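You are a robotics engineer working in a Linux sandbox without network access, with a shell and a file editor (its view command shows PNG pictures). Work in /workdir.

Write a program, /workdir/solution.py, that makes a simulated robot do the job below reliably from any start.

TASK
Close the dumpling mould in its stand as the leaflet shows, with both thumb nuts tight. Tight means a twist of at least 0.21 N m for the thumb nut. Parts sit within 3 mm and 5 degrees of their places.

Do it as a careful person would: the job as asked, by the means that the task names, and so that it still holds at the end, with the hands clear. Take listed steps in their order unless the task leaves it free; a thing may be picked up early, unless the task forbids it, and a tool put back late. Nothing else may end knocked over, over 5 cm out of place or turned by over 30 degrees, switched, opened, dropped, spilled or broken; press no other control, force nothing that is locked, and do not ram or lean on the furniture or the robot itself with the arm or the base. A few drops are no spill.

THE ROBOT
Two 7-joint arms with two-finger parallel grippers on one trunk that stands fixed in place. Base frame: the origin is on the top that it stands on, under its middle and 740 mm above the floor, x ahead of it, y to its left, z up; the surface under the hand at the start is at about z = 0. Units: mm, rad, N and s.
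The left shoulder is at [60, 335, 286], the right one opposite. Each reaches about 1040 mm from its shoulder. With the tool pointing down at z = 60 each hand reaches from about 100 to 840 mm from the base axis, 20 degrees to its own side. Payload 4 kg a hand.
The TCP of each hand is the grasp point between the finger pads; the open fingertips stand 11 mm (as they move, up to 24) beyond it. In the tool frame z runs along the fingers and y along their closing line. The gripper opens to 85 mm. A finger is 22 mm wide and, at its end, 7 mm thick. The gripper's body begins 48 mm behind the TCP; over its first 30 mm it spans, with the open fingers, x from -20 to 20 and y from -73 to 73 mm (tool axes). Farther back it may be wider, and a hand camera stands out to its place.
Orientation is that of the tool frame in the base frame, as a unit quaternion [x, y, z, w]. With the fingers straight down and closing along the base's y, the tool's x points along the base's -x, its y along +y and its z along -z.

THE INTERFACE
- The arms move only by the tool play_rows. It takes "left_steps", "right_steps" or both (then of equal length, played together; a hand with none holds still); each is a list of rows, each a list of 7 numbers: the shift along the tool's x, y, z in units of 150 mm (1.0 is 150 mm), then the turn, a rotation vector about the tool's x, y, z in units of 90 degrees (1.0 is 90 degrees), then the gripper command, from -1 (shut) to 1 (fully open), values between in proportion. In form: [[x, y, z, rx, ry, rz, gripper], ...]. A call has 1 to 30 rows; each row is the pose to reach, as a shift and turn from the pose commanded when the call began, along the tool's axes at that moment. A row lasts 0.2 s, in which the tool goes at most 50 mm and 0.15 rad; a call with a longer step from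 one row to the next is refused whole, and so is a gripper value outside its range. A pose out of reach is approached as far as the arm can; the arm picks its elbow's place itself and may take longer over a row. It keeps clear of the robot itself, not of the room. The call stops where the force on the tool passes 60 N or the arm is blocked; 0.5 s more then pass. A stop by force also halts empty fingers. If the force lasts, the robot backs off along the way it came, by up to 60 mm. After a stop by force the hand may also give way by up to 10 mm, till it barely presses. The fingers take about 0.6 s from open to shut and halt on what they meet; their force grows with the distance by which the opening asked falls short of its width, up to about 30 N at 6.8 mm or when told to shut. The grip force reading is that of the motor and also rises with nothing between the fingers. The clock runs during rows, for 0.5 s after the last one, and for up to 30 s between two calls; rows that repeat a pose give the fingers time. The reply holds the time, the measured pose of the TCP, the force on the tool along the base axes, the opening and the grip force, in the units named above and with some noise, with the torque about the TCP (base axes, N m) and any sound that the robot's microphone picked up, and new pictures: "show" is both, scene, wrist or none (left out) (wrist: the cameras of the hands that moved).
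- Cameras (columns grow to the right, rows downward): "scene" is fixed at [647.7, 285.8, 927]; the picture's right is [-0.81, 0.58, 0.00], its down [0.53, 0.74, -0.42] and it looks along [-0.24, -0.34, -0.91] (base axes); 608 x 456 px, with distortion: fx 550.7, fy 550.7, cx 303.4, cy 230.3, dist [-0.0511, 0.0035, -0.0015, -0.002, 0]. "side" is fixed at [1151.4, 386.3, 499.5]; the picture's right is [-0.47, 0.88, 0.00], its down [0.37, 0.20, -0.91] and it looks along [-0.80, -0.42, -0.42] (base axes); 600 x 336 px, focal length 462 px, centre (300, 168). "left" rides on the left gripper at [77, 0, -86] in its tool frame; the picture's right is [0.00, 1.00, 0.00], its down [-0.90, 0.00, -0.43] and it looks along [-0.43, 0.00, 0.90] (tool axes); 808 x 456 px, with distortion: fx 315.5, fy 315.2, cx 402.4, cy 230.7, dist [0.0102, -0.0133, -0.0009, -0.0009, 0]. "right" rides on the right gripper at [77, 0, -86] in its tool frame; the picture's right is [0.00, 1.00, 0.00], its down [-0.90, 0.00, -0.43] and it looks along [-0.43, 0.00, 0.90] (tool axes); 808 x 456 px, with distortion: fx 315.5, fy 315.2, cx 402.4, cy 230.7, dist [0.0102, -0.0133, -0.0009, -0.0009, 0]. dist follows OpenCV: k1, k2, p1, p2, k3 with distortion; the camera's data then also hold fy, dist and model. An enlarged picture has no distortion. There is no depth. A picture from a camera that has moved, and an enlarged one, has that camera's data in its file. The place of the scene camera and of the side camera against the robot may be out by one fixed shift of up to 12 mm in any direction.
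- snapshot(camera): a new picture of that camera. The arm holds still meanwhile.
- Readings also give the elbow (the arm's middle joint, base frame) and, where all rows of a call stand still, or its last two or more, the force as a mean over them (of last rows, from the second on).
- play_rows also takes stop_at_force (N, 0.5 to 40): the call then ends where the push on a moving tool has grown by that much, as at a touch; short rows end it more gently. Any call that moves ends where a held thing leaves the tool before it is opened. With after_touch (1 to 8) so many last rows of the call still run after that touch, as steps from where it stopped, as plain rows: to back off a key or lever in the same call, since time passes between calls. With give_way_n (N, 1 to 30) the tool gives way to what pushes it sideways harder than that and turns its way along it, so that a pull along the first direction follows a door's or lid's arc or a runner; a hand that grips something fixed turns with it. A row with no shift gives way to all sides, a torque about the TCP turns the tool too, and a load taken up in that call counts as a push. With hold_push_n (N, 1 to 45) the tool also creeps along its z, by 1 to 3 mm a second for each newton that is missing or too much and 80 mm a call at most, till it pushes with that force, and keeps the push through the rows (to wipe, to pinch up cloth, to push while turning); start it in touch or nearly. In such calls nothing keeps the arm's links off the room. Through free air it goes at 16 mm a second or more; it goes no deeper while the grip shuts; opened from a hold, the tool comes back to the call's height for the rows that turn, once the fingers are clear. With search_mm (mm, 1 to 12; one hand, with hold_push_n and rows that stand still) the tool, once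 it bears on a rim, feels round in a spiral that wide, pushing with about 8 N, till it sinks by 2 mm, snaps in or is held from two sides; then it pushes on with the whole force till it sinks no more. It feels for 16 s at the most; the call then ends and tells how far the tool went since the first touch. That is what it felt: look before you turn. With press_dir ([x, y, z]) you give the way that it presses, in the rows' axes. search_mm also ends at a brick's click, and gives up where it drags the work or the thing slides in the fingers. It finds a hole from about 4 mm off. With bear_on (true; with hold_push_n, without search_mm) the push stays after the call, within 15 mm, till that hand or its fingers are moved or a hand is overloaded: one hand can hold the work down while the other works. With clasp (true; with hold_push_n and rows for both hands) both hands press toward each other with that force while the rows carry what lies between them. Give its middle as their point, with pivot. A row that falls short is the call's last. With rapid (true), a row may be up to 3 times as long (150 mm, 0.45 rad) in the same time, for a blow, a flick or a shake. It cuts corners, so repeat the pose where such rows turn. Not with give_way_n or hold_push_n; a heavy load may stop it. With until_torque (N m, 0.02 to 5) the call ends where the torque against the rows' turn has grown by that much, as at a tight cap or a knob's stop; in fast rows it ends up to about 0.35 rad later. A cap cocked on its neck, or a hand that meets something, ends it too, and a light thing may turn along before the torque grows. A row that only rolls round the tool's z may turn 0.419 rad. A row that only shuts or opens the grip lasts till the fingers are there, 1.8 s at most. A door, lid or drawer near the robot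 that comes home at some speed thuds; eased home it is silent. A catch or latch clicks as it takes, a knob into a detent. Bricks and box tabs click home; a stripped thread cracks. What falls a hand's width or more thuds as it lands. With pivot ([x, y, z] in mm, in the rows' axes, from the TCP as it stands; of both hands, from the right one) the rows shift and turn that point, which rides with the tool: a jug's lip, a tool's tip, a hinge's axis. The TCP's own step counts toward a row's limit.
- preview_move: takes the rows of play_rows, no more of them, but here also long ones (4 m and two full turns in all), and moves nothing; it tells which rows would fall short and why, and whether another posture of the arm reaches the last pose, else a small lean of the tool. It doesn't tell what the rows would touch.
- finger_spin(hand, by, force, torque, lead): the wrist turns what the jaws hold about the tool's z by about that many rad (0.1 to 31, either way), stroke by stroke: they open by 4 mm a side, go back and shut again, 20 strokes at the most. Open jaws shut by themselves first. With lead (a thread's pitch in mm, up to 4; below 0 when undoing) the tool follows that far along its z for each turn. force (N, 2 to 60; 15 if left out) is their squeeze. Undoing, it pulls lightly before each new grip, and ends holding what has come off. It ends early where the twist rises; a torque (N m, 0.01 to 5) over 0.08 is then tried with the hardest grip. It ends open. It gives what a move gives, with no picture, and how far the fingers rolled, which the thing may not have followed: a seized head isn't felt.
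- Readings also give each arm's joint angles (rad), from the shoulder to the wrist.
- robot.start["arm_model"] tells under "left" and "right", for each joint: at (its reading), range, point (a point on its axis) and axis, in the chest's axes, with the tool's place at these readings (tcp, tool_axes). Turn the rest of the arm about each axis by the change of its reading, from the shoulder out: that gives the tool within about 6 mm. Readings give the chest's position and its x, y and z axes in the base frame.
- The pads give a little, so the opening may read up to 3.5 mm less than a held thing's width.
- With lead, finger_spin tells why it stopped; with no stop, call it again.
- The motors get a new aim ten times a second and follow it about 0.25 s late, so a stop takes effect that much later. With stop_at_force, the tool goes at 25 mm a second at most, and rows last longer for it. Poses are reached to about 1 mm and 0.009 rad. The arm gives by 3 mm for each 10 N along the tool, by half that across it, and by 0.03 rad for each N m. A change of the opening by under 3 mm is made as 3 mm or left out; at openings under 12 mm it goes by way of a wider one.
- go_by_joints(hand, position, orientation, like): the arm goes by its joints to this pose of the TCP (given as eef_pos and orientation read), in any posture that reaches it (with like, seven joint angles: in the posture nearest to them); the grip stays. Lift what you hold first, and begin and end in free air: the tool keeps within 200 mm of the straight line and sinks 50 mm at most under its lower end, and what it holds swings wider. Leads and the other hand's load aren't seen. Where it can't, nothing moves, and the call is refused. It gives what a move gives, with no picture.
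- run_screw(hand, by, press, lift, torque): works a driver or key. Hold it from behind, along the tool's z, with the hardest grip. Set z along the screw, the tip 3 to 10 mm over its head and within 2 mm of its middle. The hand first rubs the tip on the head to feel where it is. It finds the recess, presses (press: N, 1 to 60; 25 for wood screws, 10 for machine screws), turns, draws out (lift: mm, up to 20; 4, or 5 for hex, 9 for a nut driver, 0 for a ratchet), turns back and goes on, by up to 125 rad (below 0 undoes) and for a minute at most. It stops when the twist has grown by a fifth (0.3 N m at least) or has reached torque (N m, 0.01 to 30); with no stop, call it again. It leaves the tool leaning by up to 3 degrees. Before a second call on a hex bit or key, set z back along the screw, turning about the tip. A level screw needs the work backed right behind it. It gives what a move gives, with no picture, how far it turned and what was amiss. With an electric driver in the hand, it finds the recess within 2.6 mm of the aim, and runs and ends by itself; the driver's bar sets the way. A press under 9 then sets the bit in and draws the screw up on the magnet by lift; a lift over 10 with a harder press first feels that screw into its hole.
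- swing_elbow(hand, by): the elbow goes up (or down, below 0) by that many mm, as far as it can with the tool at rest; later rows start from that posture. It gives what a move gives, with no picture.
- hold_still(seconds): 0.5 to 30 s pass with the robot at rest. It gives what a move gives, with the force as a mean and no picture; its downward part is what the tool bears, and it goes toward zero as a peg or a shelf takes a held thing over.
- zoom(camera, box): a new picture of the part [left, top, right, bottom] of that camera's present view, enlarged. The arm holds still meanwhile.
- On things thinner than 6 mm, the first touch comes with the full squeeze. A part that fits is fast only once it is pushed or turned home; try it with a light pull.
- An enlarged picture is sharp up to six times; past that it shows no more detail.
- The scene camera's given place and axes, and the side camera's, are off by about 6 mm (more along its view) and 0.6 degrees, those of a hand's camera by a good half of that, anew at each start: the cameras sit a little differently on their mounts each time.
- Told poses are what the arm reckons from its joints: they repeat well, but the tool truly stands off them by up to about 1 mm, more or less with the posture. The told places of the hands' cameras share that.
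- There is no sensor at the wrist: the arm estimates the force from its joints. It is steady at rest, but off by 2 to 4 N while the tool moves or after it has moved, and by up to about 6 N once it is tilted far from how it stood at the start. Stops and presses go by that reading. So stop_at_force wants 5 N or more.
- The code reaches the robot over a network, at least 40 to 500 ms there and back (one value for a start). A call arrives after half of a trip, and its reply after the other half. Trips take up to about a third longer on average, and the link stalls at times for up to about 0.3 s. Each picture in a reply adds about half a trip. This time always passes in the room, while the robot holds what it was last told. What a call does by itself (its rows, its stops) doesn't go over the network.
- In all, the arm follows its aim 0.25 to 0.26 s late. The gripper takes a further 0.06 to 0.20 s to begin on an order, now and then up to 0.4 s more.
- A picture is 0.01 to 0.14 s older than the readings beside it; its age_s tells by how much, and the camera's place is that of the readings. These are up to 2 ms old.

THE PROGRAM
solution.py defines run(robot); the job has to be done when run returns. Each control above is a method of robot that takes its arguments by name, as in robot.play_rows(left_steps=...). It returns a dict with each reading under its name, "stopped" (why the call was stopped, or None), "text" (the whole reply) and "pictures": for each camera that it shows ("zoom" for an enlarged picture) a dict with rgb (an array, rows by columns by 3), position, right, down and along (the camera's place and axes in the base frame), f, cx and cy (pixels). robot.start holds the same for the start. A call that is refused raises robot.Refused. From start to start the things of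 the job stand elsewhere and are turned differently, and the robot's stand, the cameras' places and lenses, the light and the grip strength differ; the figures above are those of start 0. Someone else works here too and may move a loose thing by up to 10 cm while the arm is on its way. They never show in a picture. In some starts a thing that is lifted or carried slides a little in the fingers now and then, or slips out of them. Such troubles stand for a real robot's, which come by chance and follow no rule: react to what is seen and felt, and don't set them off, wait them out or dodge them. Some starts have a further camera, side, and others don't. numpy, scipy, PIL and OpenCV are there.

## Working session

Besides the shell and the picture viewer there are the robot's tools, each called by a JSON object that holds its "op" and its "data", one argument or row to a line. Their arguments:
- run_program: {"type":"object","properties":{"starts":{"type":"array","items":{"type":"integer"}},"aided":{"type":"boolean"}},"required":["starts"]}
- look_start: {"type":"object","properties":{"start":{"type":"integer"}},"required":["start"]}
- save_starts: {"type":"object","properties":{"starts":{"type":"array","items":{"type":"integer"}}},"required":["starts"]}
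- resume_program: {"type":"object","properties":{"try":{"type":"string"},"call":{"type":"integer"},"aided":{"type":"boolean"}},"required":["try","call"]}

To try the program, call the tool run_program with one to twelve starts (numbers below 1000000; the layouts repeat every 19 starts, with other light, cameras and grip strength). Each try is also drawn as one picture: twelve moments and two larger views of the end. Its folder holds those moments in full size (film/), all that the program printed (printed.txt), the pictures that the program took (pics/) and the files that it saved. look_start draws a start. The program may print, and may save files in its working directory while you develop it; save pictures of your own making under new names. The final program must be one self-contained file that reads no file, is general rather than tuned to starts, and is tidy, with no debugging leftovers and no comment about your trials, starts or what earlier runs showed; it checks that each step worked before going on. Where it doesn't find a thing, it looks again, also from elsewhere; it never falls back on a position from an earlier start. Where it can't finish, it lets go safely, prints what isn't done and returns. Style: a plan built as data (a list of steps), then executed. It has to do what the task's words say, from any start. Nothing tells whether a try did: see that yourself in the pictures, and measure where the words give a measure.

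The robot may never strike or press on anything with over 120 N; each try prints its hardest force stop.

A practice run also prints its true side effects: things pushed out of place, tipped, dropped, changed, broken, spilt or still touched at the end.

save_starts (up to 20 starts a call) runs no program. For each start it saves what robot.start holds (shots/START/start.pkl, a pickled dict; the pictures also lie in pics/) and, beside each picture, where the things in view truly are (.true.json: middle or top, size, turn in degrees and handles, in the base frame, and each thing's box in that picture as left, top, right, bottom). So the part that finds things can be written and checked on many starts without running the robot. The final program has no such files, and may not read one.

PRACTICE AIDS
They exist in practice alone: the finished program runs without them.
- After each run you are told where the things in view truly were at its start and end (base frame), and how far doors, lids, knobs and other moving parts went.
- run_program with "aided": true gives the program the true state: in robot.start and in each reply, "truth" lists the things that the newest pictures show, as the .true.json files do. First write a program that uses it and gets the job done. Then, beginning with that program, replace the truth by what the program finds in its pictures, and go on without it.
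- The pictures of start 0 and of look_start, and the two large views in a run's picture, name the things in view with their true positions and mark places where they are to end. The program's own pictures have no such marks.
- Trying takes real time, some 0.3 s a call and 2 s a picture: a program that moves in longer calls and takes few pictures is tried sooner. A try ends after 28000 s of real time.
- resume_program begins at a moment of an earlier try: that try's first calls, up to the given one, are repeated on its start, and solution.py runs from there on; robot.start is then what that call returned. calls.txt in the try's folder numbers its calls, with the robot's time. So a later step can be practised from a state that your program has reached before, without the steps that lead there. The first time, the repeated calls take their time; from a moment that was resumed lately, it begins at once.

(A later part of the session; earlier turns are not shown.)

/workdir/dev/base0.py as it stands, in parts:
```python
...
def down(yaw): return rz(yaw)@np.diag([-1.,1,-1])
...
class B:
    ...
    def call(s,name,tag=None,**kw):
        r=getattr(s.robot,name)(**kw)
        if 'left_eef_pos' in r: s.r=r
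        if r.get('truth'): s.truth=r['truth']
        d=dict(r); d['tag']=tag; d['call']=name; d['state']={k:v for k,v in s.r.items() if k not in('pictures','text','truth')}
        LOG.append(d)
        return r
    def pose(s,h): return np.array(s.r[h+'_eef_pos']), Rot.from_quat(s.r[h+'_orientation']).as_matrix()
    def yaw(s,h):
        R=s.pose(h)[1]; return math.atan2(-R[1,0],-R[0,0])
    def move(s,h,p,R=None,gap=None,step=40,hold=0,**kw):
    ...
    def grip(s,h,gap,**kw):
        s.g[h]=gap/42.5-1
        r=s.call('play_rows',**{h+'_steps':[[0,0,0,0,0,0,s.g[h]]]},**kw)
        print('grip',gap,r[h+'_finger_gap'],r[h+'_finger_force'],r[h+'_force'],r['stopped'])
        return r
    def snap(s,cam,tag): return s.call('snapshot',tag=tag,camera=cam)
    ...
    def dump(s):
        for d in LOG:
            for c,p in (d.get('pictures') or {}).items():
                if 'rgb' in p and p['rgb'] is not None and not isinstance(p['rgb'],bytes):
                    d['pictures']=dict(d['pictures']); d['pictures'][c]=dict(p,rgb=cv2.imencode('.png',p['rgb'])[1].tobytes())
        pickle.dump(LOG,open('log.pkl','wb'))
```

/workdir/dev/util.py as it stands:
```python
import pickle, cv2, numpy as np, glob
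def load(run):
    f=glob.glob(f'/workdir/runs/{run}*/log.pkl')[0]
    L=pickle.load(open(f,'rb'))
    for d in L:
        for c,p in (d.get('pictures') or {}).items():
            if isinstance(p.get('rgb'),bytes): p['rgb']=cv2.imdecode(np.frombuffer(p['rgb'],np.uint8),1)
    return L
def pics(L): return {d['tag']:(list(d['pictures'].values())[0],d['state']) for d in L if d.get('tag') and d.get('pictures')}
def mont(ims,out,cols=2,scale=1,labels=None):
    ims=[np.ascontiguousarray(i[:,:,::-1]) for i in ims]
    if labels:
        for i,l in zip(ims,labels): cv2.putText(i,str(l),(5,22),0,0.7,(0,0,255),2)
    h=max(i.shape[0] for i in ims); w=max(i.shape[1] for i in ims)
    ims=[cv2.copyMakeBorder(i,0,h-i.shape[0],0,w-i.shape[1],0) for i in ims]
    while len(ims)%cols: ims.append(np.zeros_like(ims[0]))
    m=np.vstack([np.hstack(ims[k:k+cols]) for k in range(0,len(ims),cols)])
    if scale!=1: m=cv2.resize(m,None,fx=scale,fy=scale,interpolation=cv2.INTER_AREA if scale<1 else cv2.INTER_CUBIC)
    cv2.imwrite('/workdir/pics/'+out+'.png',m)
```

```bash
cd /workdir/dev; cat > exp3.py <<'EOF'
def run(robot):
    b=B(robot); h='left'
    def fine(p,R):
        b.move(h,p,R,hold=2); b.move(h,p,R,hold=2)
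    def view(tag):
        b.snap(h,tag); b.call('zoom',tag=tag+'z',camera=h,box=[230,150,570,400])
    def pick(c,z,yaw,gap,tag):
        p,R=b.pose(h); b.move(h,np.r_[p[:2],160]); b.move(h,np.r_[c,160],down((b.yaw(h)+yaw)/2) if abs(b.yaw(h)-yaw)>2.5 else down(yaw),gap=gap)
        fine(np.r_[c,z+60],down(yaw)); fine(np.r_[c,z],down(yaw)); b.grip(h,0); b.move(h,np.r_[c,z+20],hold=2); view(tag+'_lift'); b.move(h,np.r_[c,160])
    def press(p,R,F=10,tag=None):
        r=b.move(h,p,R,step=4,stop_at_force=F); print(r['text'][:600])
    try:
        b.move('right',[250,-480,380])
        S=np.array([426.16,43.88]); sy=np.radians(101.6); ex=np.array([np.cos(sy),np.sin(sy)])
        pick(np.array([407.9,225.3]),40,np.radians(-173.1+180),70,'pink')
        R=down(sy+np.pi-2*np.pi)
        b.move(h,np.r_[S,160],down(0)); print(b.call('preview_move',left_steps=[[0,0,0,0,0,0.9,-1]])['text'])
        b.move(h,np.r_[S-13.2*ex,160],R); view('pink_high'); fine(np.r_[S-13.2*ex,70],R); view('pink_hover')
        press(np.r_[S-13.2*ex,50],R); view('pink_in'); b.grip(h,66); b.move(h,np.r_[S-13.2*ex,130],hold=2); view('pink_done')
        b.move(h,np.r_[S,160],down(0.5))
        pick(np.array([406.64,-126.13]),40,np.radians(-26.2+180),70,'blue')
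        R=down(sy)
        b.move(h,np.r_[S+13.2*ex,160],R); view('blue_high'); fine(np.r_[S+13.2*ex,111],R); view('blue_hover')
        press(np.r_[S+13.2*ex,50],R); view('blue_in'); b.grip(h,66); b.move(h,np.r_[S,130],hold=2); view('blue_done')
        pick(np.array([450.0,369.7]),31,np.radians(3.6+90),65,'plate')
        R=down(sy+np.pi/2)
        b.move(h,np.r_[S,160],R); view('plate_high'); fine(np.r_[S,118],R); view('plate_hover')
        press(np.r_[S,93],R); view('plate_in'); b.grip(h,60); b.move(h,np.r_[S,160],hold=2); view('plate_done')
        pick(np.array([227.5,68.2]),28,1.5,50,'nut')
        R=down(sy)
        b.move(h,np.r_[S-52*ex,160],R); view('nut_high'); fine(np.r_[S-52*ex,115],R); view('nut_hover')
        press(np.r_[S-52*ex,100],R,6); view('nut_on')
        for k in range(3):
            r=b.call('finger_spin',hand=h,by=31,force=15,torque=0.3,lead=1.25); print(r['text']); view(f'spin{k}')
            print(b.truth)
    finally:
        b.dump()
EOF
cat base0.py exp3.py > ../solution.py
```

```text
(no output)
```

{"op": "run_program", "data": {
  "starts": [16],
  "aided": true
}}

```text
start 16: the program crashed; ended at 933 s after 1081 calls; force stops 0; side effects: none; picture: runs/005_start16/film.png
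truly, at the start (base frame, mm): mould stand middle [426.0, 44.0, 41.0], turned 102.0 degrees; pink mould half middle [406.0, 225.0, 26.0], turned -173.0 degrees; blue mould half middle [406.0, -126.0, 26.0], turned -26.0 degrees; funnel plate middle [449.0, 370.0, 16.0], turned 4.0 degrees; thumb nut middle [227.0, 68.0, 9.0], turned -22.0 degrees; thumb nut middle [285.0, 79.0, 9.0], turned 94.0 degrees; leaflet middle [663.0, 114.0, 133.0], turned -94.0 degrees
truly, at the end (base frame, mm): mould stand middle [426.0, 44.0, 41.0], turned 102.0 degrees; pink mould half middle [429.0, 25.0, 43.0], turned 102.0 degrees; blue mould half middle [423.0, 51.0, 45.0], turned -78.0 degrees; funnel plate middle [426.0, 42.0, 89.0], turned 101.0 degrees; thumb nut middle [227.0, 68.0, 9.0], turned -22.0 degrees; thumb nut middle [285.0, 79.0, 9.0], turned 94.0 degrees; leaflet middle [663.0, 114.0, 133.0], turned -94.0 degrees
p',r[h+'_finger_gap'],r[h+'_finger_force'],'q',r[h+'_joint angles'],'stop',r['stopped'])
    ~~~~~^^^^^^^^^^^^^^^^^^^^^^^^^^^^^^^^^^^^^^^^^^^^^^^^^^^^^^^^^^^^^^^^^^^^^^^^^^^^^^^^^^^^^^^^^^^^^^^^^^^^^^^^^^^^^^^^^^^^^^^^^^^^^^^^^^^^^^^^^^^^^^^^^^^^^^^^^^^^^^^^^^^^^^^^^^^^^^^^^^^^^^^^^^^^^^^^^^^^^^^^^^^^
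    return array2string(a, max_line_width, precision, suppress_small, ' ', "")
    return _array2string(a, options, separator, prefix)
    return f(self, *args, **kwargs)
    format_function = _get_format_function(data, **options)
    return formatdict['float']()
           ~~~~~~~~~~~~~~~~~~~^^
    'float': lambda: FloatingFormat(
                     ~~~~~~~~~~~~~~^
        data, precision, floatmode, suppress, sign, legacy=legacy),
        ^^^^^^^^^^^^^^^^^^^^^^^^^^^^^^^^^^^^^^^^^^^^^^^^^^^^^^^^^^
    self.fillFormat(data)
    ~~~~~~~~~~~~~~~^^^^^^
    max_val = np.max(abs_non_zero)
    return _wrapreduction(a, np.maximum, 'max', axis, None, out,
                          keepdims=keepdims, initial=initial, where=where)
RecursionError: maximum recursion depth exceeded
```

```bash
cd /workdir/dev; head -120 ../runs/005_start16/printed.txt | cut -c1-230 | grep -v -E "^(right_|chest|left_elbow|left_orient)"
```

```text
move right [ 250 -480  380] err [-0.2  0.6  0. ] [ 0.002 -0.004 -0.002] F [0.2, 0.5, 0.4] gap 85.1 0.0 q [-1.826, 0.75, -2.248, 1.758, 0.586, 1.855, 2.749] stop None
move left [436.2 145.  160. ] err [-0.2  0.1 -0.4] [0. 0. 0.] F [1.7, 0.4, 1.9] gap 85.1 0.1 q [0.052, 0.503, -0.574, 1.81, 0.333, 0.929, 2.37] stop None
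move left [407.9 225.3 160. ] err [0.2 0.5 0.6] [-0.0018 -0.0041 -0.0003] F [1.2, -1.2, 0.2] gap 70.3 0.0 q [-0.154, 0.384, -0.574, 1.988, 0.278, 0.843, 2.447] stop None
move left [407.9 225.3 100. ] err [-1.1 -0.2 -0.4] [ 0.0019  0.0021 -0.0023] F [0.4, 0.0, 1.0] gap 70.3 0.0 q [-0.08, 0.504, -0.501, 2.065, 0.387, 0.665, 2.342] stop None
move left [407.9 225.3 100. ] err [ 0.3 -0.4 -0.4] [ 0.0019  0.0021 -0.0003] F [0.2, 0.4, 1.2] gap 70.3 0.2 q [-0.08, 0.506, -0.501, 2.061, 0.387, 0.667, 2.344] stop None
move left [407.9 225.3  40. ] err [0.  0.2 0.7] [ 0.0019  0.0021 -0.0003] F [2.2, 0.4, 2.1] gap 70.3 0.1 q [0.017, 0.628, -0.374, 2.115, 0.482, 0.483, 2.262] stop None
move left [407.9 225.3  40. ] err [ 0.2  0.1 -0.3] [ 0.0019  0.0021 -0.0003] F [2.2, 0.6, 1.8] gap 70.3 0.0 q [0.019, 0.63, -0.372, 2.115, 0.483, 0.48, 2.26] stop None
grip 0 52.1 41.2 [1.1, 0.2, 1.8] None
move left [407.9 225.3  60. ] err [-0.1 -0.5  0.5] [0. 0. 0.] F [0.2, -0.6, -0.1] gap 52.1 41.2 q [-0.023, 0.583, -0.421, 2.108, 0.45, 0.529, 2.285] stop None
move left [407.9 225.3 160. ] err [-0.4  0.4  0. ] [ 0.0019  0.0021 -0.    ] F [1.9, 0.6, 0.4] gap 52.1 41.9 q [-0.168, 0.387, -0.592, 1.99, 0.281, 0.841, 2.436] stop None
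move left [426.2  43.9 160. ] err [ 0.  -0.4 -1.5] [ 0.004  0.002 -0.002] F [0.3, 1.3, -0.3] gap 52.1 41.9 q [0.298, 0.595, -0.565, 1.653, 0.367, 1.004, 2.157] stop None
every row is in reach
move left [428.8  30.9 160. ] err [0.7 0.3 1.6] [-0.0059  0.0022  0.0001] F [-0.4, 0.4, -0.4] gap 52.1 41.6 q [0.007, 0.939, -1.304, 1.606, 0.925, 1.33, 3.065] stop None
move left [428.8  30.9  70. ] err [-0.8  0.1 -0.8] [ 0.0047 -0.0038 -0.0055] F [2.4, 0.4, 0.6] gap 52.1 41.3 q [0.054, 1.051, -1.171, 1.707, 1.068, 1.162, 2.969] stop None
move left [428.8  30.9  70. ] err [ 0.2 -0.   0. ] [-0.0025 -0.0031  0.0029] F [2.4, 0.4, 0.2] gap 52.1 41.6 q [0.047, 1.051, -1.175, 1.707, 1.065, 1.157, 2.965] stop None
move left [428.8  30.9  50. ] err [-0.  -0.1  3.9] [-0.0049  0.0066  0.0017] F [0.5, 0.5, 7.8] gap 52.1 41.4 q [0.052, 1.079, -1.154, 1.71, 1.084, 1.134, 2.962] stop None
t: 26.6
left_eef_pos: [428.8, 30.8, 53.9]
left_force: [0.5, 0.5, 7.8]
left_ft_torque: [-0.01, 0.49, 0.17]
left_finger_gap: 52.1
left_finger_force: 41.4
left_joint angles: [0.052, 1.079, -1.154, 1.71, 1.084, 1.134, 2.962]
grip 66 66.1 0.1 [2.3, 0.2, 1.4] None
move left [428.8  30.9 130. ] err [-0.3  0.1 -3.3] [ 0.0049 -0.0066 -0.0013] F [0.3, -0.3, -0.6] gap 66.1 0.0 q [0.03, 0.969, -1.239, 1.648, 0.962, 1.258, 3.033] stop None
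move left [426.2  43.9 160. ] err [-0.1  0.1  0.3] [ 0.0024 -0.0014  0.0011] F [1.3, -1.0, -0.2] gap 66.1 0.0 q [0.134, 0.686, -0.864, 1.649, 0.578, 1.082, 1.473] stop None
move left [426.1  44.  160. ] err [ 0.   0.1 -0.1] [-0.0005  0.0019 -0.0019] F [1.3, -1.1, -0.1] gap 66.1 0.0 q [0.133, 0.686, -0.864, 1.649, 0.579, 1.082, 1.475] stop None
move left [ 406.6 -126.1  160. ] err [-0.1  0.3 -0.1] [-0.003   0.0048  0.0032] F [0.3, 0.5, -0.1] gap 69.9 0.0 q [0.78, 0.764, -0.267, 1.232, 0.192, 1.171, -0.595] stop None
move left [ 406.6 -126.1  100. ] err [ 0.9 -0.1 -0.2] [ 0.0005  0.0019 -0.0007] F [1.6, 0.2, 0.6] gap 69.9 0.1 q [0.789, 0.834, -0.248, 1.3, 0.213, 1.033, -0.609] stop None
move left [ 406.6 -126.1  100. ] err [ 0.2 -0.5  0.1] [ 0.0001 -0.0082 -0.0007] F [1.5, 0.6, 0.5] gap 69.9 0.1 q [0.794, 0.829, -0.244, 1.311, 0.216, 1.023, -0.618] stop None
move left [ 406.6 -126.1   40. ] err [-0.9 -0.3 -0.4] [ 0.0005  0.0019 -0.0007] F [0.8, 0.6, 0.7] gap 69.9 0.0 q [0.799, 0.916, -0.227, 1.351, 0.229, 0.902, -0.627] stop None
move left [ 406.6 -126.1   40. ] err [0.1 0.6 0.9] [ 0.      0.     -0.0007] F [1.0, 0.2, 0.2] gap 69.9 0.1 q [0.798, 0.915, -0.227, 1.349, 0.227, 0.904, -0.623] stop None
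grip 0 52.1 41.2 [1.1, 0.5, 0.4] None
move left [ 406.6 -126.1   60. ] err [ 0.2 -0.5 -0.6] [0.0005 0.0019 0.    ] F [2.1, 0.4, 0.0] gap 52.1 41.5 q [0.796, 0.888, -0.232, 1.335, 0.22, 0.944, -0.618] stop None
move left [ 406.6 -126.1  160. ] err [0.1 0.5 0.7] [0. 0. 0.] F [0.3, -0.2, 0.4] gap 52.1 41.2 q [0.789, 0.761, -0.251, 1.23, 0.185, 1.173, -0.59] stop None
move left [423.5  56.8 160. ] err [-0.5 -0.1 -0.2] [-0.0044  0.001  -0.0027] F [1.3, -0.1, -0.2] gap 52.1 41.1 q [0.283, 0.564, -0.538, 1.695, 0.333, 0.974, 0.429] stop None
move left [423.5  56.8 111. ] err [ 0.2  0.5 -0.1] [0.0056 0.0006 0.0029] F [2.9, -0.2, -0.3] gap 52.1 41.2 q [0.321, 0.639, -0.49, 1.747, 0.386, 0.859, 0.38] stop None
move left [423.5  56.8 111. ] err [ 0.1 -0.4 -0.3] [-0.0051 -0.0062  0.0029] F [2.6, -0.9, 0.1] gap 52.1 41.8 q [0.318, 0.634, -0.492, 1.758, 0.386, 0.84, 0.379] stop None
move left [423.5  56.8  50. ] err [ 0.3 -0.7 57.2] [-0.0038 -0.0046  0.0029] F [1.3, -0.2, 0.4] gap 52.1 41.9 q [0.319, 0.641, -0.489, 1.759, 0.389, 0.833, 0.377] stop stopped in row 4 (left hand): the force on the tool changed by
t: 56.1
left_eef_pos: [423.8, 56.1, 107.2]
left_force: [1.3, -0.2, 0.4]
left_ft_torque: [0.2, 0.15, -0.29]
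left_finger_gap: 52.1
left_finger_force: 41.9
left_joint angles: [0.319, 0.641, -0.489, 1.759, 0.389, 0.833, 0.377]
grip 66 66.5 0.0 [1.7, -0.4, -0.2] None
move left [426.2  43.9 130. ] err [-0.2  0.1 -0.3] [0. 0. 0.] F [1.5, 2.0, 0.0] gap 66.5 0.1 q [0.332, 0.621, -0.504, 1.703, 0.365, 0.906, 0.384] stop None
move left [426.  44. 160.] err [-0.1  0.1  0. ] [-0.0028 -0.0003 -0.    ] F [0.1, 1.3, -0.2] gap 66.5 0.0 q [0.316, 0.576, -0.525, 1.665, 0.335, 0.983, 0.41] stop None
move left [450.  369.7 160. ] err [ 1.2 -0.1  1.2] [ 0.0013  0.0043 -0.0034] F [1.0, -0.8, -0.1] gap 66.5 0.0 q [-0.51, 0.447, -0.557, 1.887, 0.297, 0.897, 1.319] stop None
move left [450.  369.7  91. ] err [0.6 0.1 0. ] [ 0.0014  0.0015 -0.002 ] F [0.9, 0.4, -0.3] gap 66.5 0.1 q [-0.442, 0.567, -0.475, 1.979, 0.401, 0.688, 1.225] stop None
move left [450.  369.7  91. ] err [0.6 0.1 0.1] [ 0.0014  0.0015 -0.002 ] F [1.0, 0.5, -0.2] gap 66.5 0.0 q [-0.442, 0.567, -0.475, 1.979, 0.401, 0.688, 1.225] stop None
move left [450.  369.7  31. ] err [-0.4 -0.1  0.1] [ 0.0001 -0.0028 -0.0006] F [-0.1, -0.4, -0.4] gap 66.5 0.1 q [-0.372, 0.686, -0.377, 2.03, 0.494, 0.511, 1.143] stop None
move left [450.  369.7  31. ] err [-0.3  0.   0.2] [ 0.0001 -0.0028 -0.0006] F [-0.2, -0.4, -0.5] gap 66.5 0.1 q [-0.372, 0.686, -0.377, 2.03, 0.494, 0.511, 1.143] stop None
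grip 0 42.2 41.6 [0.3, -0.3, -0.2] None
move left [450.  369.7  51. ] err [-0.5 -0.1 -0.2] [0. 0. 0.] F [0.6, -0.5, -1.3] gap 42.2 41.7 q [-0.398, 0.644, -0.414, 2.019, 0.464, 0.567, 1.168] stop None
move left [450.  369.7 160. ] err [-0.2 -0.1  0.6] [-0.0015  0.0014  0.0028] F [1.6, 0.1, -1.3] gap 42.2 41.8 q [-0.518, 0.442, -0.564, 1.899, 0.298, 0.883, 1.314] stop None
move left [426.2  43.9 160. ] err [ 1.7  0.3 -2.2] [ 0.0058  0.0026 -0.0041] F [0.7, 1.5, -2.0] gap 42.2 41.9 q [0.564, 0.534, -0.141, 1.66, 0.089, 0.96, -0.935] stop None
move left [426.2  43.9 118. ] err [ 0.1 -0.5  1.3] [-0.002  -0.0002  0.0038] F [0.8, -0.1, -0.2] gap 42.2 41.6 q [0.555, 0.588, -0.157, 1.716, 0.117, 0.845, -0.972] stop None
move left [426.2  43.9 118. ] err [ 0.2  0.5 -1.2] [0.     0.     0.0038] F [0.9, 0.7, -0.4] gap 42.2 40.9 q [0.553, 0.592, -0.157, 1.719, 0.117, 0.841, -0.97] stop None
move left [426.2  43.9  93. ] err [ 0.1 -0.6 12. ] [0.     0.     0.0038] F [0.1, -0.6, 1.7] gap 42.2 41.2 q [0.56, 0.613, -0.152, 1.73, 0.12, 0.81, -0.976] stop stopped in row 6 (left hand): the force on the tool changed by as mu
t: 81.2
left_eef_pos: [426.3, 43.3, 105.0]
left_force: [0.1, -0.6, 1.7]
left_ft_torque: [0.04, -0.1, -0.08]
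left_finger_gap: 42.2
left_finger_force: 41.2
left_joint angles: [0.56, 0.613, -0.152, 1.73, 0.12, 0.81, -0.976]
le
grip 60 60.0 0.1 [-0.2, -0.6, 1.3] None
move left [426.2  43.9 160. ] err [-1.2  0.6 -0.5] [0.    0.    0.002] F [-0.2, 1.0, -0.3] gap 60.0 0.0 q [0.55, 0.525, -0.166, 1.67, 0.101, 0.955, -0.949] stop None
move left [425.   44.5 160. ] err [ 0.   0.  -0.5] [ 0.     0.    -0.002] F [-0.3, 1.1, -0.3] gap 60.0 0.0 q [0.55, 0.525, -0.166, 1.67, 0.101, 0.955, -0.949] stop None
move left [227.5  68.2 160. ] err [ 0.2 -1.   0.5] [-0.0044 -0.0005  0.0095] F [1.5, -0.4, 0.1] gap 50.2 0.1 q [1.721, 0.283, 0.892, 2.176, -0.311, 0.805, -3.06] stop None
move left [227.5  68.2  88. ] err [ 0.3 -0.9 49.6] [ 0.0029 -0.0064 -1.546 ] F [1.2, -0.3, 1.5] gap 50.2 0.1 q [2.014, 0.749, 1.578, 2.218, -0.862, 1.112, -3.058] stop None
move left [227.5  68.2  88. ] err [ 0.4 -0.9 49.7] [ 0.0029 -0.0064 -1.546 ] F [1.2, -0.3, 1.5] gap 50.2 0.2 q [2.012, 0.749, 1.576, 2.218, -0.86, 1.112, -3.056] stop None
move left [227.5  68.2  28. ] err [  0.4  -0.9 109.6] [ 0.0029 -0.0064 -1.546 ] F [1.2, -0.4, 1.4] gap 50.2 0.1 q [2.012, 0.749, 1.576, 2.218, -0.86, 1.112, -3.056] stop None
move left [227.5  68.2  28. ] err [  0.4  -0.9 109.6] [ 0.0029 -0.0064 -1.546 ] F [1.2, -0.3, 1.4] gap 50.2 0.0 q [2.012, 0.749, 1.576, 2.218, -0.86, 1.112, -3.056] stop None
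grip 0 0.0 29.8 [1.2, -0.4, 1.4] None
move left [227.5  68.2  48. ] err [ 0.1  0.7 -0.1] [ 0.002 -0.     0.   ] F [1.3, 1.0, 1.0] gap 0.0 29.6 q [1.834, 0.878, 1.281, 2.323, -1.168, 0.927, -2.845] stop None
move left [227.5  68.2 160. ] err [ -0.2   0.  -20. ] [-0.002  0.    -0.   ] F [0.5, 0.6, 0.9] gap 0.0 30.1 q [2.019, 0.75, 1.592, 2.218, -0.859, 1.121, -3.053] stop None
move left [436.6  -7.1 160. ] err [-209.2   75.4  -20.1] [ 0.0039 -0.0062 -1.8192] F [0.7, 0.8, 1.0] gap 0.0 30.0 q [2.018, 0.75, 1.59, 2.218, -0.859, 1.122, -3.053] stop None
move left [436.6  -7.1 115. ] err [-209.2   75.4   25. ] [ 0.0039 -0.0062 -1.8192] F [0.6, 0.8, 1.0] gap 0.0 30.3 q [2.018, 0.75, 1.59, 2.218, -0.859, 1.122, -3.053] stop None
move left [436.6  -7.1 115. ] err [-209.2   75.4   24.9] [ 0.0039 -0.0062 -1.8192] F [0.7, 0.8, 1.0] gap 0.0 30.4 q [2.018, 0.75, 1.59, 2.218, -0.859, 1.122, -3.053] stop None
move left [279.7  49.5 129.9] err [-52.3  18.8  10. ] [ 0.001  -0.0015 -0.4548] F [0.6, 0.7, 1.0] gap 0.0 29.9 q [2.018, 0.75, 1.59, 2.218, -0.859, 1.122, -3.053] stop None
move left [279.7  49.5 129.9] err [-52.3  18.8  10. ] [ 0.001  -0.0015 -0.4548] F [0.6, 0.8, 1.0] gap 0.0 29.8 q [2.018, 0.75, 1.59, 2.218, -0.859, 1.122, -3.053] stop None
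move left [279.7  49.5 129.9] err [-52.3  18.8  10.1] [ 0.001  -0.0015 -0.4548] F [0.6, 0.8, 1.0] gap 0.0 30.5 q [2.018, 0.75, 1.59, 2.218, -0.859, 1.122, -3.053] stop None
move left [279.7  49.5 130. ] err [-52.3  18.8   9.9] [ 0.001  -0.0015 -0.4548] F [0.6, 0.8, 1.0] gap 0.0 29.9 q [2.018, 0.75, 1.59, 2.218, -0.859, 1.122, -3.053] stop None
move left [279.7  49.5 129.9] err [-52.3  18.8  10. ] [ 0.001  -0.0015 -0.4548] F [0.7, 0.8, 1.0] gap 0.0 29.7 q [2.018, 0.75, 1.59, 2.218, -0.859, 1.122, -3.053] stop None
move left [279.7  49.5 129.9] err [-52.3  18.8  10. ] [ 0.001  -0.0015 -0.4548] F [0.7, 0.8, 1.0] gap 0.0 29.8 q [2.018, 0.75, 1.59, 2.218, -0.859, 1.122, -3.053] stop None
move left [279.7  49.5 129.9] err [-52.3  18.8  10.1] [ 0.001  -0.0015 -0.4548] F [0.7, 0.8, 1.0] gap 0.0 30.1 q [2.018, 0.75, 1.59, 2.218, -0.859, 1.122, -3.053] stop None
```

```bash
cd /workdir/dev; python3 -c "
from util import *
L=load('005'); P=pics(L)
t=['pink_hoverz','pink_donez','blue_hoverz','blue_high','plate_high','plate_hover']
mont([P[k][0]['rgb'] for k in t],'a',labels=t)
for d in L[:120]:
    if d['stopped']: print(d['stopped'])
"
```

```text
stopped in row 4 (left hand): the force on the tool changed by as much as was asked; the commanded pose now lies on the row's line, as far along as the tool got
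stopped in row 6 (left hand): the force on the tool changed by as much as was asked; the commanded pose now lies on the row's line, as far along as the tool got
```

View /workdir/pics/a.png

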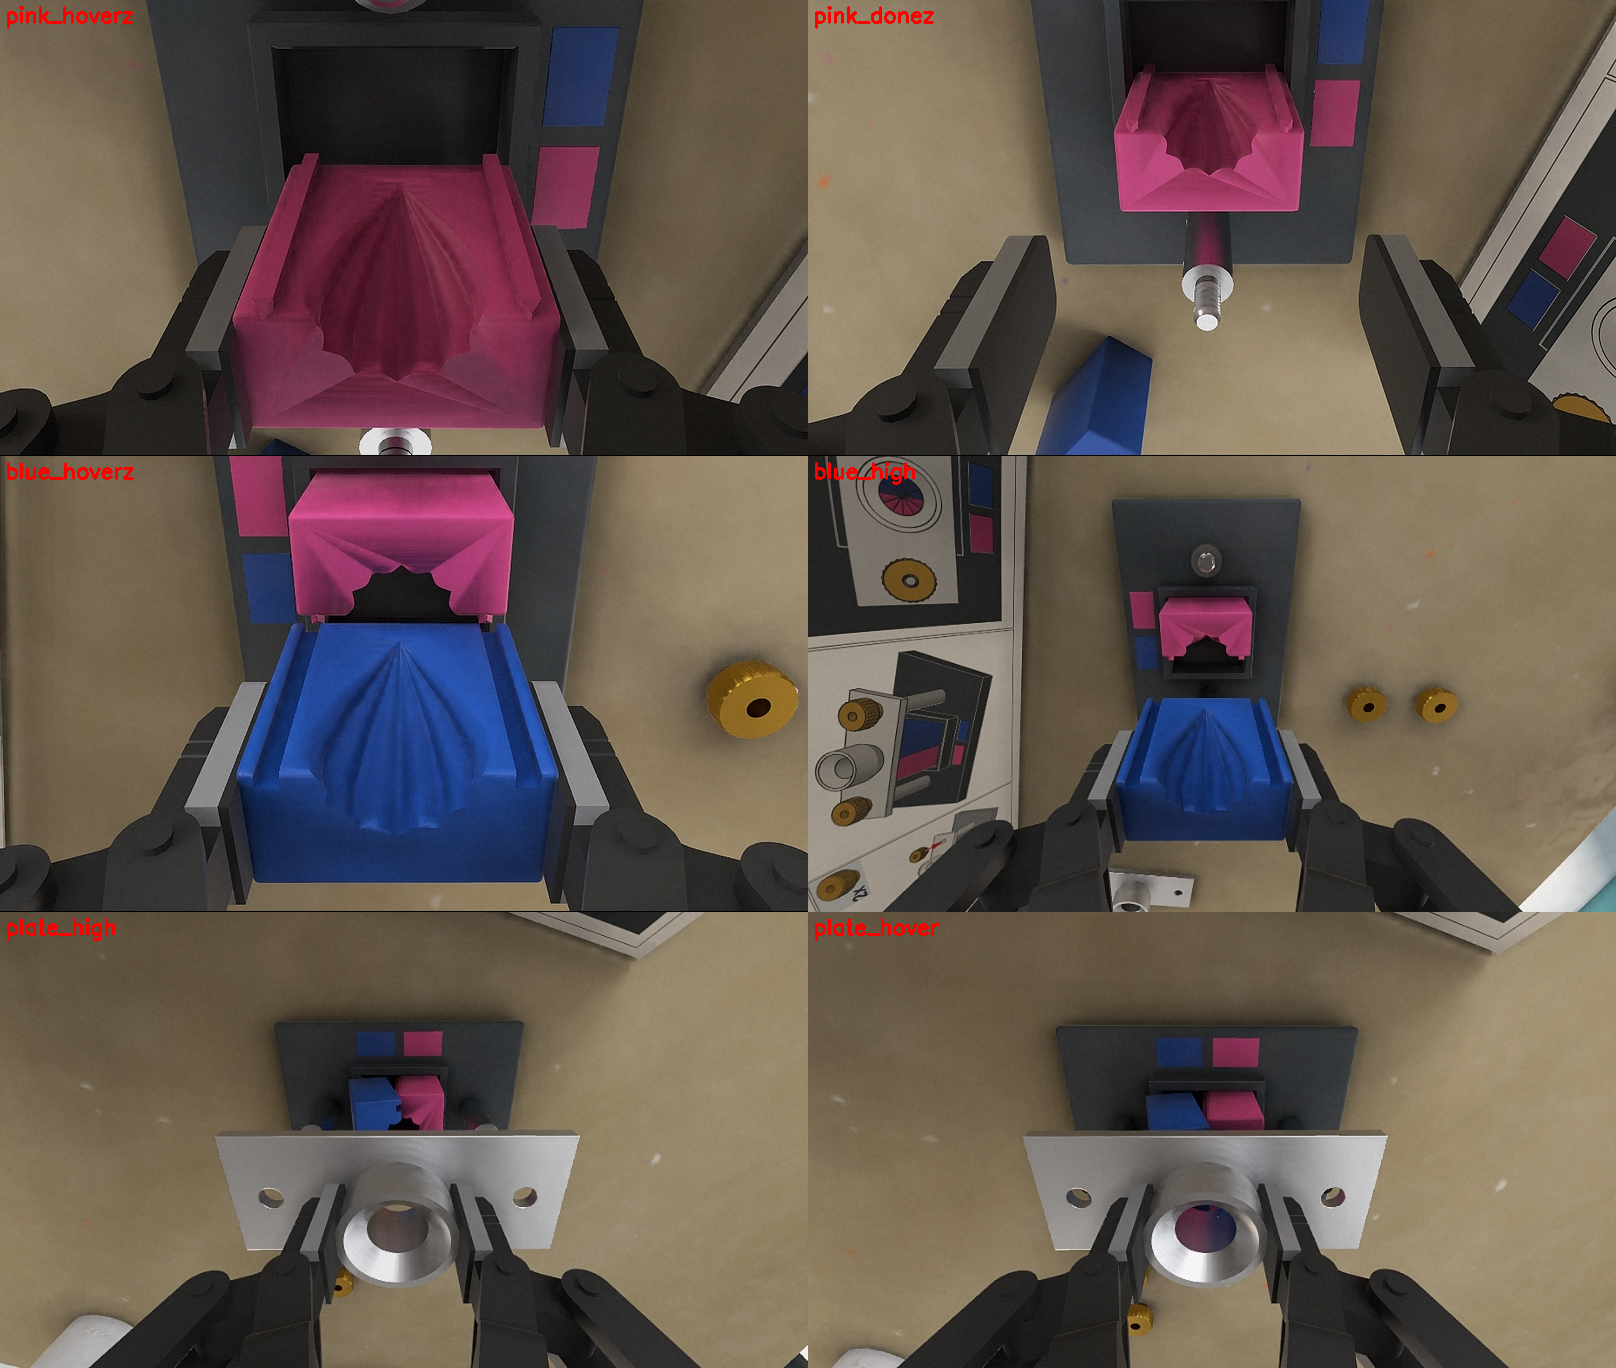

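```bash
cd /workdir/dev; cat > exp4.py <<'EOF'
def run(robot):
    b=B(robot); h='left'
    np.set_printoptions(suppress=True,linewidth=200)
    b.move(h,[426,44,150],down(1.5),hold=2)
    p0,R0=b.pose(h); acc=np.zeros(3)
    def rel(d,n=1,hold=0,**kw):
        nonlocal acc
        d=np.array(d,float); acc=acc+d
        rows=[[float(x) for x in list(d*k/n/150)+[0,0,0,1]] for k in list(range(1,n+1))+[n]*hold]
        r=robot.play_rows(left_steps=rows,**kw); b.r=r
        p,R=b.pose(h)
        print('cmd',acc.round(2),'err',(R0.T@(p-p0)-acc).round(1),(Rot.from_matrix(R0.T@R).as_rotvec()*1000).round(0),r['left_joint angles'],r['left_force'])
    print('hold');
    for k in range(3): rel([0,0,0],1,4)
    for ax in range(2):
        print('axis',ax)
        for s,n in ((1,6),(-1,6)):
            for k in range(n): rel(np.eye(3)[ax]*.3*s)
    print('repeat z')
    for k in range(3): rel([0,0,-15],1); rel([0,0,15],3)
    print('repeat z with shift')
    for k in range(3): rel([0.4,0,-8],1); rel([0,0,8],3)
    print('slow')
    for k in range(6): rel([0,0,5],3)
    print('2mm')
    for k in range(4): rel([0,2,0],1)
    print('wait'); 
    for k in range(2): r=robot.hold_still(seconds=3); b.r=r; rel([0,0,0])
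    print('stopforce')
    for k in range(2): rel([0,0,-15],1); rel([0,0,15],8,stop_at_force=10)
EOF
cat base0.py exp4.py > ../solution.py
```

```text
(no output)
```

{"op": "run_program", "data": {
  "starts": [16],
  "aided": true
}}

```text
start 16: the program ran to its end; ended at 67 s after 58 calls; force stops 0; side effects: none; picture: runs/006_start16/film.png
truly, at the start (base frame, mm): mould stand middle [426.0, 44.0, 41.0], turned 102.0 degrees; pink mould half middle [406.0, 225.0, 26.0], turned -173.0 degrees; blue mould half middle [406.0, -126.0, 26.0], turned -26.0 degrees; funnel plate middle [449.0, 370.0, 16.0], turned 4.0 degrees; thumb nut middle [227.0, 68.0, 9.0], turned -22.0 degrees; thumb nut middle [285.0, 79.0, 9.0], turned 94.0 degrees; leaflet middle [663.0, 114.0, 133.0], turned -94.0 degrees
truly, at the end (base frame, mm): mould stand middle [426.0, 44.0, 41.0], turned 102.0 degrees; pink mould half middle [406.0, 225.0, 26.0], turned -173.0 degrees; blue mould half middle [406.0, -126.0, 26.0], turned -26.0 degrees; funnel plate middle [449.0, 370.0, 16.0], turned 4.0 degrees; thumb nut middle [227.0, 68.0, 9.0], turned -22.0 degrees; thumb nut middle [285.0, 79.0, 9.0], turned 94.0 degrees; leaflet middle [663.0, 114.0, 133.0], turned -94.0 degrees
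 -0.241, 1.674, 0.155, 0.937, 0.841] [2.3, -1.2, 1.4]
cmd [ 0.8 -0.  -8. ] err [-0.9  0.7  0.1] [1. 1. 0.] [0.497, 0.538, -0.244, 1.667, 0.152, 0.956, 0.845] [1.7, 0.2, 0.6]
cmd [ 0.8 -0.   0. ] err [0.  0.  0.5] [1. 1. 0.] [0.501, 0.552, -0.241, 1.674, 0.155, 0.935, 0.841] [0.8, 0.2, 1.6]
cmd [ 1.2 -0.  -8. ] err [-0.4  0.5 -0.1] [ 4.  1. -0.] [0.499, 0.539, -0.244, 1.663, 0.152, 0.96, 0.843] [1.2, 0.5, 0.3]
cmd [ 1.2 -0.   0. ] err [-0.1  1.   0.1] [1. 1. 0.] [0.501, 0.55, -0.243, 1.676, 0.157, 0.937, 0.838] [1.6, 0.6, 1.3]
slow
cmd [ 1.2 -0.   5. ] err [-0.   0.6 -0.3] [1. 1. 0.] [0.503, 0.559, -0.241, 1.679, 0.159, 0.925, 0.836] [2.1, 0.6, 1.1]
cmd [ 1.2 -0.  10. ] err [-0.1  0.8  0.5] [1. 1. 0.] [0.504, 0.565, -0.239, 1.688, 0.162, 0.909, 0.834] [0.9, 0.4, 1.3]
cmd [ 1.2 -0.  15. ] err [-0.   1.  -0.3] [ 3. -0. -0.] [0.504, 0.572, -0.239, 1.693, 0.164, 0.897, 0.833] [1.0, -0.2, 2.1]
cmd [ 1.2 -0.  20. ] err [-0.   0.5 -0.1] [ 4.  1. -0.] [0.506, 0.581, -0.237, 1.698, 0.168, 0.883, 0.829] [0.8, 0.4, 2.3]
cmd [ 1.2 -0.  25. ] err [-0.   0.4 -0.2] [ 3. -0. -0.] [0.506, 0.588, -0.236, 1.703, 0.169, 0.871, 0.827] [1.5, 0.7, 2.3]
cmd [ 1.2 -0.  30. ] err [-0.1  0.3 -0.2] [1. 1. 0.] [0.508, 0.597, -0.234, 1.71, 0.173, 0.857, 0.826] [2.4, 0.3, 2.1]
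2mm
cmd [ 1.2  2.  30. ] err [ 0.   0.5 -0.1] [ 4.  1. -0.] [0.51, 0.592, -0.234, 1.717, 0.173, 0.853, 0.822] [2.2, 0.6, 2.0]
cmd [ 1.2  4.  30. ] err [-0.4  0.5 -0.1] [ 4.  1. -0.] [0.51, 0.588, -0.234, 1.723, 0.173, 0.85, 0.82] [2.2, 0.7, 1.5]
cmd [ 1.2  6.  30. ] err [ 0.6  0.5 -0.3] [ 4.  1. -0.] [0.515, 0.586, -0.236, 1.728, 0.173, 0.848, 0.815] [1.8, 0.9, 1.2]
cmd [ 1.2  8.  30. ] err [ 0.1  0.1 -0.2] [ 4.  1. -0.] [0.515, 0.585, -0.236, 1.733, 0.173, 0.845, 0.813] [1.8, 0.3, 1.2]
wait
cmd [ 1.2  8.  30. ] err [ 0.   0.1 -0.3] [ 4.  1. -0.] [0.515, 0.585, -0.236, 1.733, 0.173, 0.845, 0.813] [1.7, 0.3, 1.3]
cmd [ 1.2  8.  30. ] err [ 0.   0.1 -0.3] [ 4.  1. -0.] [0.515, 0.585, -0.236, 1.733, 0.173, 0.845, 0.813] [1.7, 0.3, 1.2]
stopforce
cmd [ 1.2  8.  15. ] err [ 0.2  0.6 -0.4] [ 4.  1. -0.] [0.51, 0.56, -0.243, 1.717, 0.166, 0.885, 0.82] [1.0, 0.0, 0.2]
cmd [ 1.2  8.  30. ] err [0.1 0.  0.3] [1. 1. 0.] [0.513, 0.585, -0.237, 1.733, 0.175, 0.845, 0.813] [1.4, 0.2, -0.2]
cmd [ 1.2  8.  15. ] err [-0.4  0.4  0.4] [ 4.  1. -0.] [0.525, 0.557, -0.216, 1.719, 0.148, 0.881, 0.836] [0.7, 1.1, 0.0]
cmd [ 1.2  8.  30. ] err [ 0.1  0.3 -0.1] [1. 1. 0.] [0.529, 0.581, -0.213, 1.733, 0.155, 0.845, 0.829] [0.1, 0.2, 0.2]
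```

```bash
cd /workdir; cat runs/006*/printed.txt | cut -c1-200
```

```text
move left [426  44 150] err [0.5 0.  0. ] [0.0016 0.0042 0.0015] F [-0.3, 1.6, 1.1] gap 85.1 0.0 q [0.504, 0.55, -0.234, 1.672, 0.15, 0.939, 0.846] stop None
hold
cmd [0. 0. 0.] err [-0.1  0.  -0.1] [0. 0. 0.] [0.504, 0.55, -0.234, 1.672, 0.15, 0.939, 0.846] [-0.3, 1.6, 1.0]
cmd [0. 0. 0.] err [-0.1  0.  -0.1] [0. 0. 0.] [0.504, 0.55, -0.234, 1.672, 0.15, 0.939, 0.846] [-0.3, 1.6, 1.0]
cmd [0. 0. 0.] err [-0.1  0.  -0.1] [0. 0. 0.] [0.504, 0.55, -0.234, 1.672, 0.15, 0.939, 0.846] [-0.3, 1.6, 1.0]
axis 0
cmd [0.3 0.  0. ] err [-0.4  0.  -0.1] [0. 0. 0.] [0.504, 0.55, -0.234, 1.672, 0.15, 0.939, 0.846] [-0.3, 1.7, 1.0]
cmd [0.6 0.  0. ] err [-0.7  0.  -0.1] [0. 0. 0.] [0.504, 0.55, -0.234, 1.672, 0.15, 0.939, 0.846] [-0.2, 1.7, 1.0]
cmd [0.9 0.  0. ] err [ 0.4  0.4 -0.6] [0. 0. 0.] [0.506, 0.552, -0.234, 1.67, 0.15, 0.941, 0.845] [-0.3, 1.7, 1.0]
cmd [1.2 0.  0. ] err [ 0.   0.4 -0.5] [0. 0. 0.] [0.506, 0.552, -0.234, 1.67, 0.15, 0.941, 0.845] [-0.4, 1.8, 1.1]
cmd [1.5 0.  0. ] err [-0.3  0.4 -0.5] [0. 0. 0.] [0.506, 0.552, -0.234, 1.67, 0.15, 0.941, 0.845] [-0.4, 1.7, 1.1]
cmd [1.8 0.  0. ] err [ 0.4  0.3 -0.2] [0. 0. 0.] [0.51, 0.552, -0.234, 1.669, 0.15, 0.941, 0.843] [-0.1, 1.6, 1.0]
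cmd [1.5 0.  0. ] err [-0.5  0.1 -0.1] [0. 0. 0.] [0.506, 0.552, -0.234, 1.672, 0.15, 0.941, 0.845] [-0.4, 1.1, 0.7]
cmd [1.2 0.  0. ] err [-0.1  0.1 -0.3] [0. 0. 0.] [0.506, 0.552, -0.234, 1.67, 0.15, 0.941, 0.845] [-0.3, 1.1, 0.7]
cmd [0.9 0.  0. ] err [ 0.2  0.2 -0.2] [0. 0. 0.] [0.506, 0.552, -0.234, 1.67, 0.15, 0.941, 0.845] [-0.3, 1.0, 0.7]
cmd [0.6 0.  0. ] err [ 0.5  0.2 -0.2] [0. 0. 0.] [0.506, 0.552, -0.234, 1.67, 0.15, 0.941, 0.845] [-0.2, 1.1, 0.8]
cmd [0.3 0.  0. ] err [-0.2  0.2 -0.2] [0. 0. 0.] [0.504, 0.55, -0.234, 1.672, 0.15, 0.939, 0.846] [-0.3, 1.0, 0.7]
cmd [-0.  0.  0.] err [ 0.2  0.3 -0.2] [0. 0. 0.] [0.504, 0.55, -0.234, 1.672, 0.15, 0.939, 0.846] [-0.4, 1.0, 0.6]
axis 1
cmd [-0.   0.3  0. ] err [ 0.2 -0.  -0.2] [0. 0. 0.] [0.504, 0.55, -0.234, 1.672, 0.15, 0.939, 0.846] [-0.3, 1.0, 0.6]
cmd [-0.   0.6  0. ] err [0.1 0.4 0. ] [0. 0. 0.] [0.504, 0.548, -0.234, 1.676, 0.15, 0.937, 0.846] [-0.7, 0.9, 0.6]
cmd [-0.   0.9  0. ] err [ 0.1 -0.   0. ] [0. 0. 0.] [0.504, 0.548, -0.234, 1.676, 0.15, 0.937, 0.846] [-0.7, 1.0, 0.5]
cmd [-0.   1.2  0. ] err [ 0.1 -0.3  0. ] [0. 0. 0.] [0.504, 0.548, -0.234, 1.676, 0.15, 0.937, 0.846] [-0.7, 1.0, 0.5]
cmd [-0.   1.5  0. ] err [0.1 0.7 0. ] [0. 0. 0.] [0.506, 0.546, -0.234, 1.679, 0.15, 0.937, 0.845] [-0.3, 1.0, 0.3]
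cmd [-0.   1.8  0. ] err [ 0.   0.3 -0.1] [0. 0. 0.] [0.506, 0.546, -0.234, 1.679, 0.15, 0.937, 0.845] [-0.2, 1.0, 0.3]
cmd [-0.   1.5  0. ] err [-0.1  0.6  0. ] [0. 0. 0.] [0.506, 0.548, -0.234, 1.679, 0.15, 0.937, 0.845] [-0.3, 1.0, 0.3]
cmd [-0.   1.2  0. ] err [-0.1  0.9 -0.1] [0. 0. 0.] [0.506, 0.546, -0.234, 1.679, 0.15, 0.937, 0.845] [-0.3, 0.9, 0.3]
cmd [-0.   0.9  0. ] err [-0.   0.1  0. ] [0. 0. 0.] [0.504, 0.55, -0.234, 1.676, 0.15, 0.937, 0.846] [-0.7, 0.8, 0.0]
cmd [-0.   0.6  0. ] err [-0.   0.5  0.1] [0. 0. 0.] [0.504, 0.55, -0.234, 1.676, 0.15, 0.937, 0.845] [-0.7, 0.8, 0.1]
cmd [-0.   0.3  0. ] err [0.1 0.8 0. ] [0. 0. 0.] [0.504, 0.548, -0.234, 1.676, 0.15, 0.937, 0.845] [-0.7, 0.8, 0.0]
cmd [-0. -0.  0.] err [ 0.2 -0.  -0.1] [0. 0. 0.] [0.504, 0.55, -0.234, 1.672, 0.15, 0.939, 0.846] [-0.8, 0.9, -0.3]
repeat z
cmd [ -0.  -0. -15.] err [-0.2  0.7  0.1] [ 3. -0. -0.] [0.499, 0.529, -0.239, 1.655, 0.143, 0.979, 0.852] [-0.5, 0.6, 0.7]
cmd [-0. -0.  0.] err [0.1 0.3 0.2] [0. 0. 0.] [0.503, 0.552, -0.236, 1.672, 0.152, 0.939, 0.845] [0.3, 0.1, 0.0]
cmd [ -0.  -0. -15.] err [-0.6  0.7 -0.1] [0. 0. 0.] [0.497, 0.529, -0.241, 1.655, 0.145, 0.979, 0.852] [1.2, -0.7, 0.7]
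cmd [-0. -0.  0.] err [ 0.2  0.3 -0.1] [0. 0. 0.] [0.503, 0.552, -0.237, 1.674, 0.152, 0.939, 0.845] [0.3, -0.8, 0.3]
cmd [ -0.  -0. -15.] err [-0.5  1.1  0.4] [0. 0. 0.] [0.497, 0.529, -0.243, 1.656, 0.147, 0.977, 0.85] [0.7, -1.4, 0.9]
cmd [-0. -0.  0.] err [-0.3  0.3  0. ] [1. 1. 0.] [0.501, 0.55, -0.239, 1.676, 0.154, 0.937, 0.843] [1.6, -1.6, 1.4]
repeat z with shift
cmd [ 0.4 -0.  -8. ] err [-0.   1.   0.4] [1. 1. 0.] [0.499, 0.538, -0.243, 1.667, 0.152, 0.956, 0.843] [2.3, -1.7, 1.3]
cmd [ 0.4 -0.   0. ] err [ 0.   0.4 -0.3] [1. 1. 0.] [0.501, 0.55, -0.241, 1.674, 0.155, 0.937, 0.841] [2.3, -1.2, 1.4]
cmd [ 0.8 -0.  -8. ] err [-0.9  0.7  0.1] [1. 1. 0.] [0.497, 0.538, -0.244, 1.667, 0.152, 0.956, 0.845] [1.7, 0.2, 0.6]
cmd [ 0.8 -0.   0. ] err [0.  0.  0.5] [1. 1. 0.] [0.501, 0.552, -0.241, 1.674, 0.155, 0.935, 0.841] [0.8, 0.2, 1.6]
cmd [ 1.2 -0.  -8. ] err [-0.4  0.5 -0.1] [ 4.  1. -0.] [0.499, 0.539, -0.244, 1.663, 0.152, 0.96, 0.843] [1.2, 0.5, 0.3]
cmd [ 1.2 -0.   0. ] err [-0.1  1.   0.1] [1. 1. 0.] [0.501, 0.55, -0.243, 1.676, 0.157, 0.937, 0.838] [1.6, 0.6, 1.3]
slow
cmd [ 1.2 -0.   5. ] err [-0.   0.6 -0.3] [1. 1. 0.] [0.503, 0.559, -0.241, 1.679, 0.159, 0.925, 0.836] [2.1, 0.6, 1.1]
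cmd [ 1.2 -0.  10. ] err [-0.1  0.8  0.5] [1. 1. 0.] [0.504, 0.565, -0.239, 1.688, 0.162, 0.909, 0.834] [0.9, 0.4, 1.3]
cmd [ 1.2 -0.  15. ] err [-0.   1.  -0.3] [ 3. -0. -0.] [0.504, 0.572, -0.239, 1.693, 0.164, 0.897, 0.833] [1.0, -0.2, 2.1]
cmd [ 1.2 -0.  20. ] err [-0.   0.5 -0.1] [ 4.  1. -0.] [0.506, 0.581, -0.237, 1.698, 0.168, 0.883, 0.829] [0.8, 0.4, 2.3]
cmd [ 1.2 -0.  25. ] err [-0.   0.4 -0.2] [ 3. -0. -0.] [0.506, 0.588, -0.236, 1.703, 0.169, 0.871, 0.827] [1.5, 0.7, 2.3]
cmd [ 1.2 -0.  30. ] err [-0.1  0.3 -0.2] [1. 1. 0.] [0.508, 0.597, -0.234, 1.71, 0.173, 0.857, 0.826] [2.4, 0.3, 2.1]
2mm
cmd [ 1.2  2.  30. ] err [ 0.   0.5 -0.1] [ 4.  1. -0.] [0.51, 0.592, -0.234, 1.717, 0.173, 0.853, 0.822] [2.2, 0.6, 2.0]
cmd [ 1.2  4.  30. ] err [-0.4  0.5 -0.1] [ 4.  1. -0.] [0.51, 0.588, -0.234, 1.723, 0.173, 0.85, 0.82] [2.2, 0.7, 1.5]
cmd [ 1.2  6.  30. ] err [ 0.6  0.5 -0.3] [ 4.  1. -0.] [0.515, 0.586, -0.236, 1.728, 0.173, 0.848, 0.815] [1.8, 0.9, 1.2]
cmd [ 1.2  8.  30. ] err [ 0.1  0.1 -0.2] [ 4.  1. -0.] [0.515, 0.585, -0.236, 1.733, 0.173, 0.845, 0.813] [1.8, 0.3, 1.2]
wait
cmd [ 1.2  8.  30. ] err [ 0.   0.1 -0.3] [ 4.  1. -0.] [0.515, 0.585, -0.236, 1.733, 0.173, 0.845, 0.813] [1.7, 0.3, 1.3]
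cmd [ 1.2  8.  30. ] err [ 0.   0.1 -0.3] [ 4.  1. -0.] [0.515, 0.585, -0.236, 1.733, 0.173, 0.845, 0.813] [1.7, 0.3, 1.2]
stopforce
cmd [ 1.2  8.  15. ] err [ 0.2  0.6 -0.4] [ 4.  1. -0.] [0.51, 0.56, -0.243, 1.717, 0.166, 0.885, 0.82] [1.0, 0.0, 0.2]
cmd [ 1.2  8.  30. ] err [0.1 0.  0.3] [1. 1. 0.] [0.513, 0.585, -0.237, 1.733, 0.175, 0.845, 0.813] [1.4, 0.2, -0.2]
cmd [ 1.2  8.  15. ] err [-0.4  0.4  0.4] [ 4.  1. -0.] [0.525, 0.557, -0.216, 1.719, 0.148, 0.881, 0.836] [0.7, 1.1, 0.0]
cmd [ 1.2  8.  30. ] err [ 0.1  0.3 -0.1] [1. 1. 0.] [0.529, 0.581, -0.213, 1.733, 0.155, 0.845, 0.829] [0.1, 0.2, 0.2]
```

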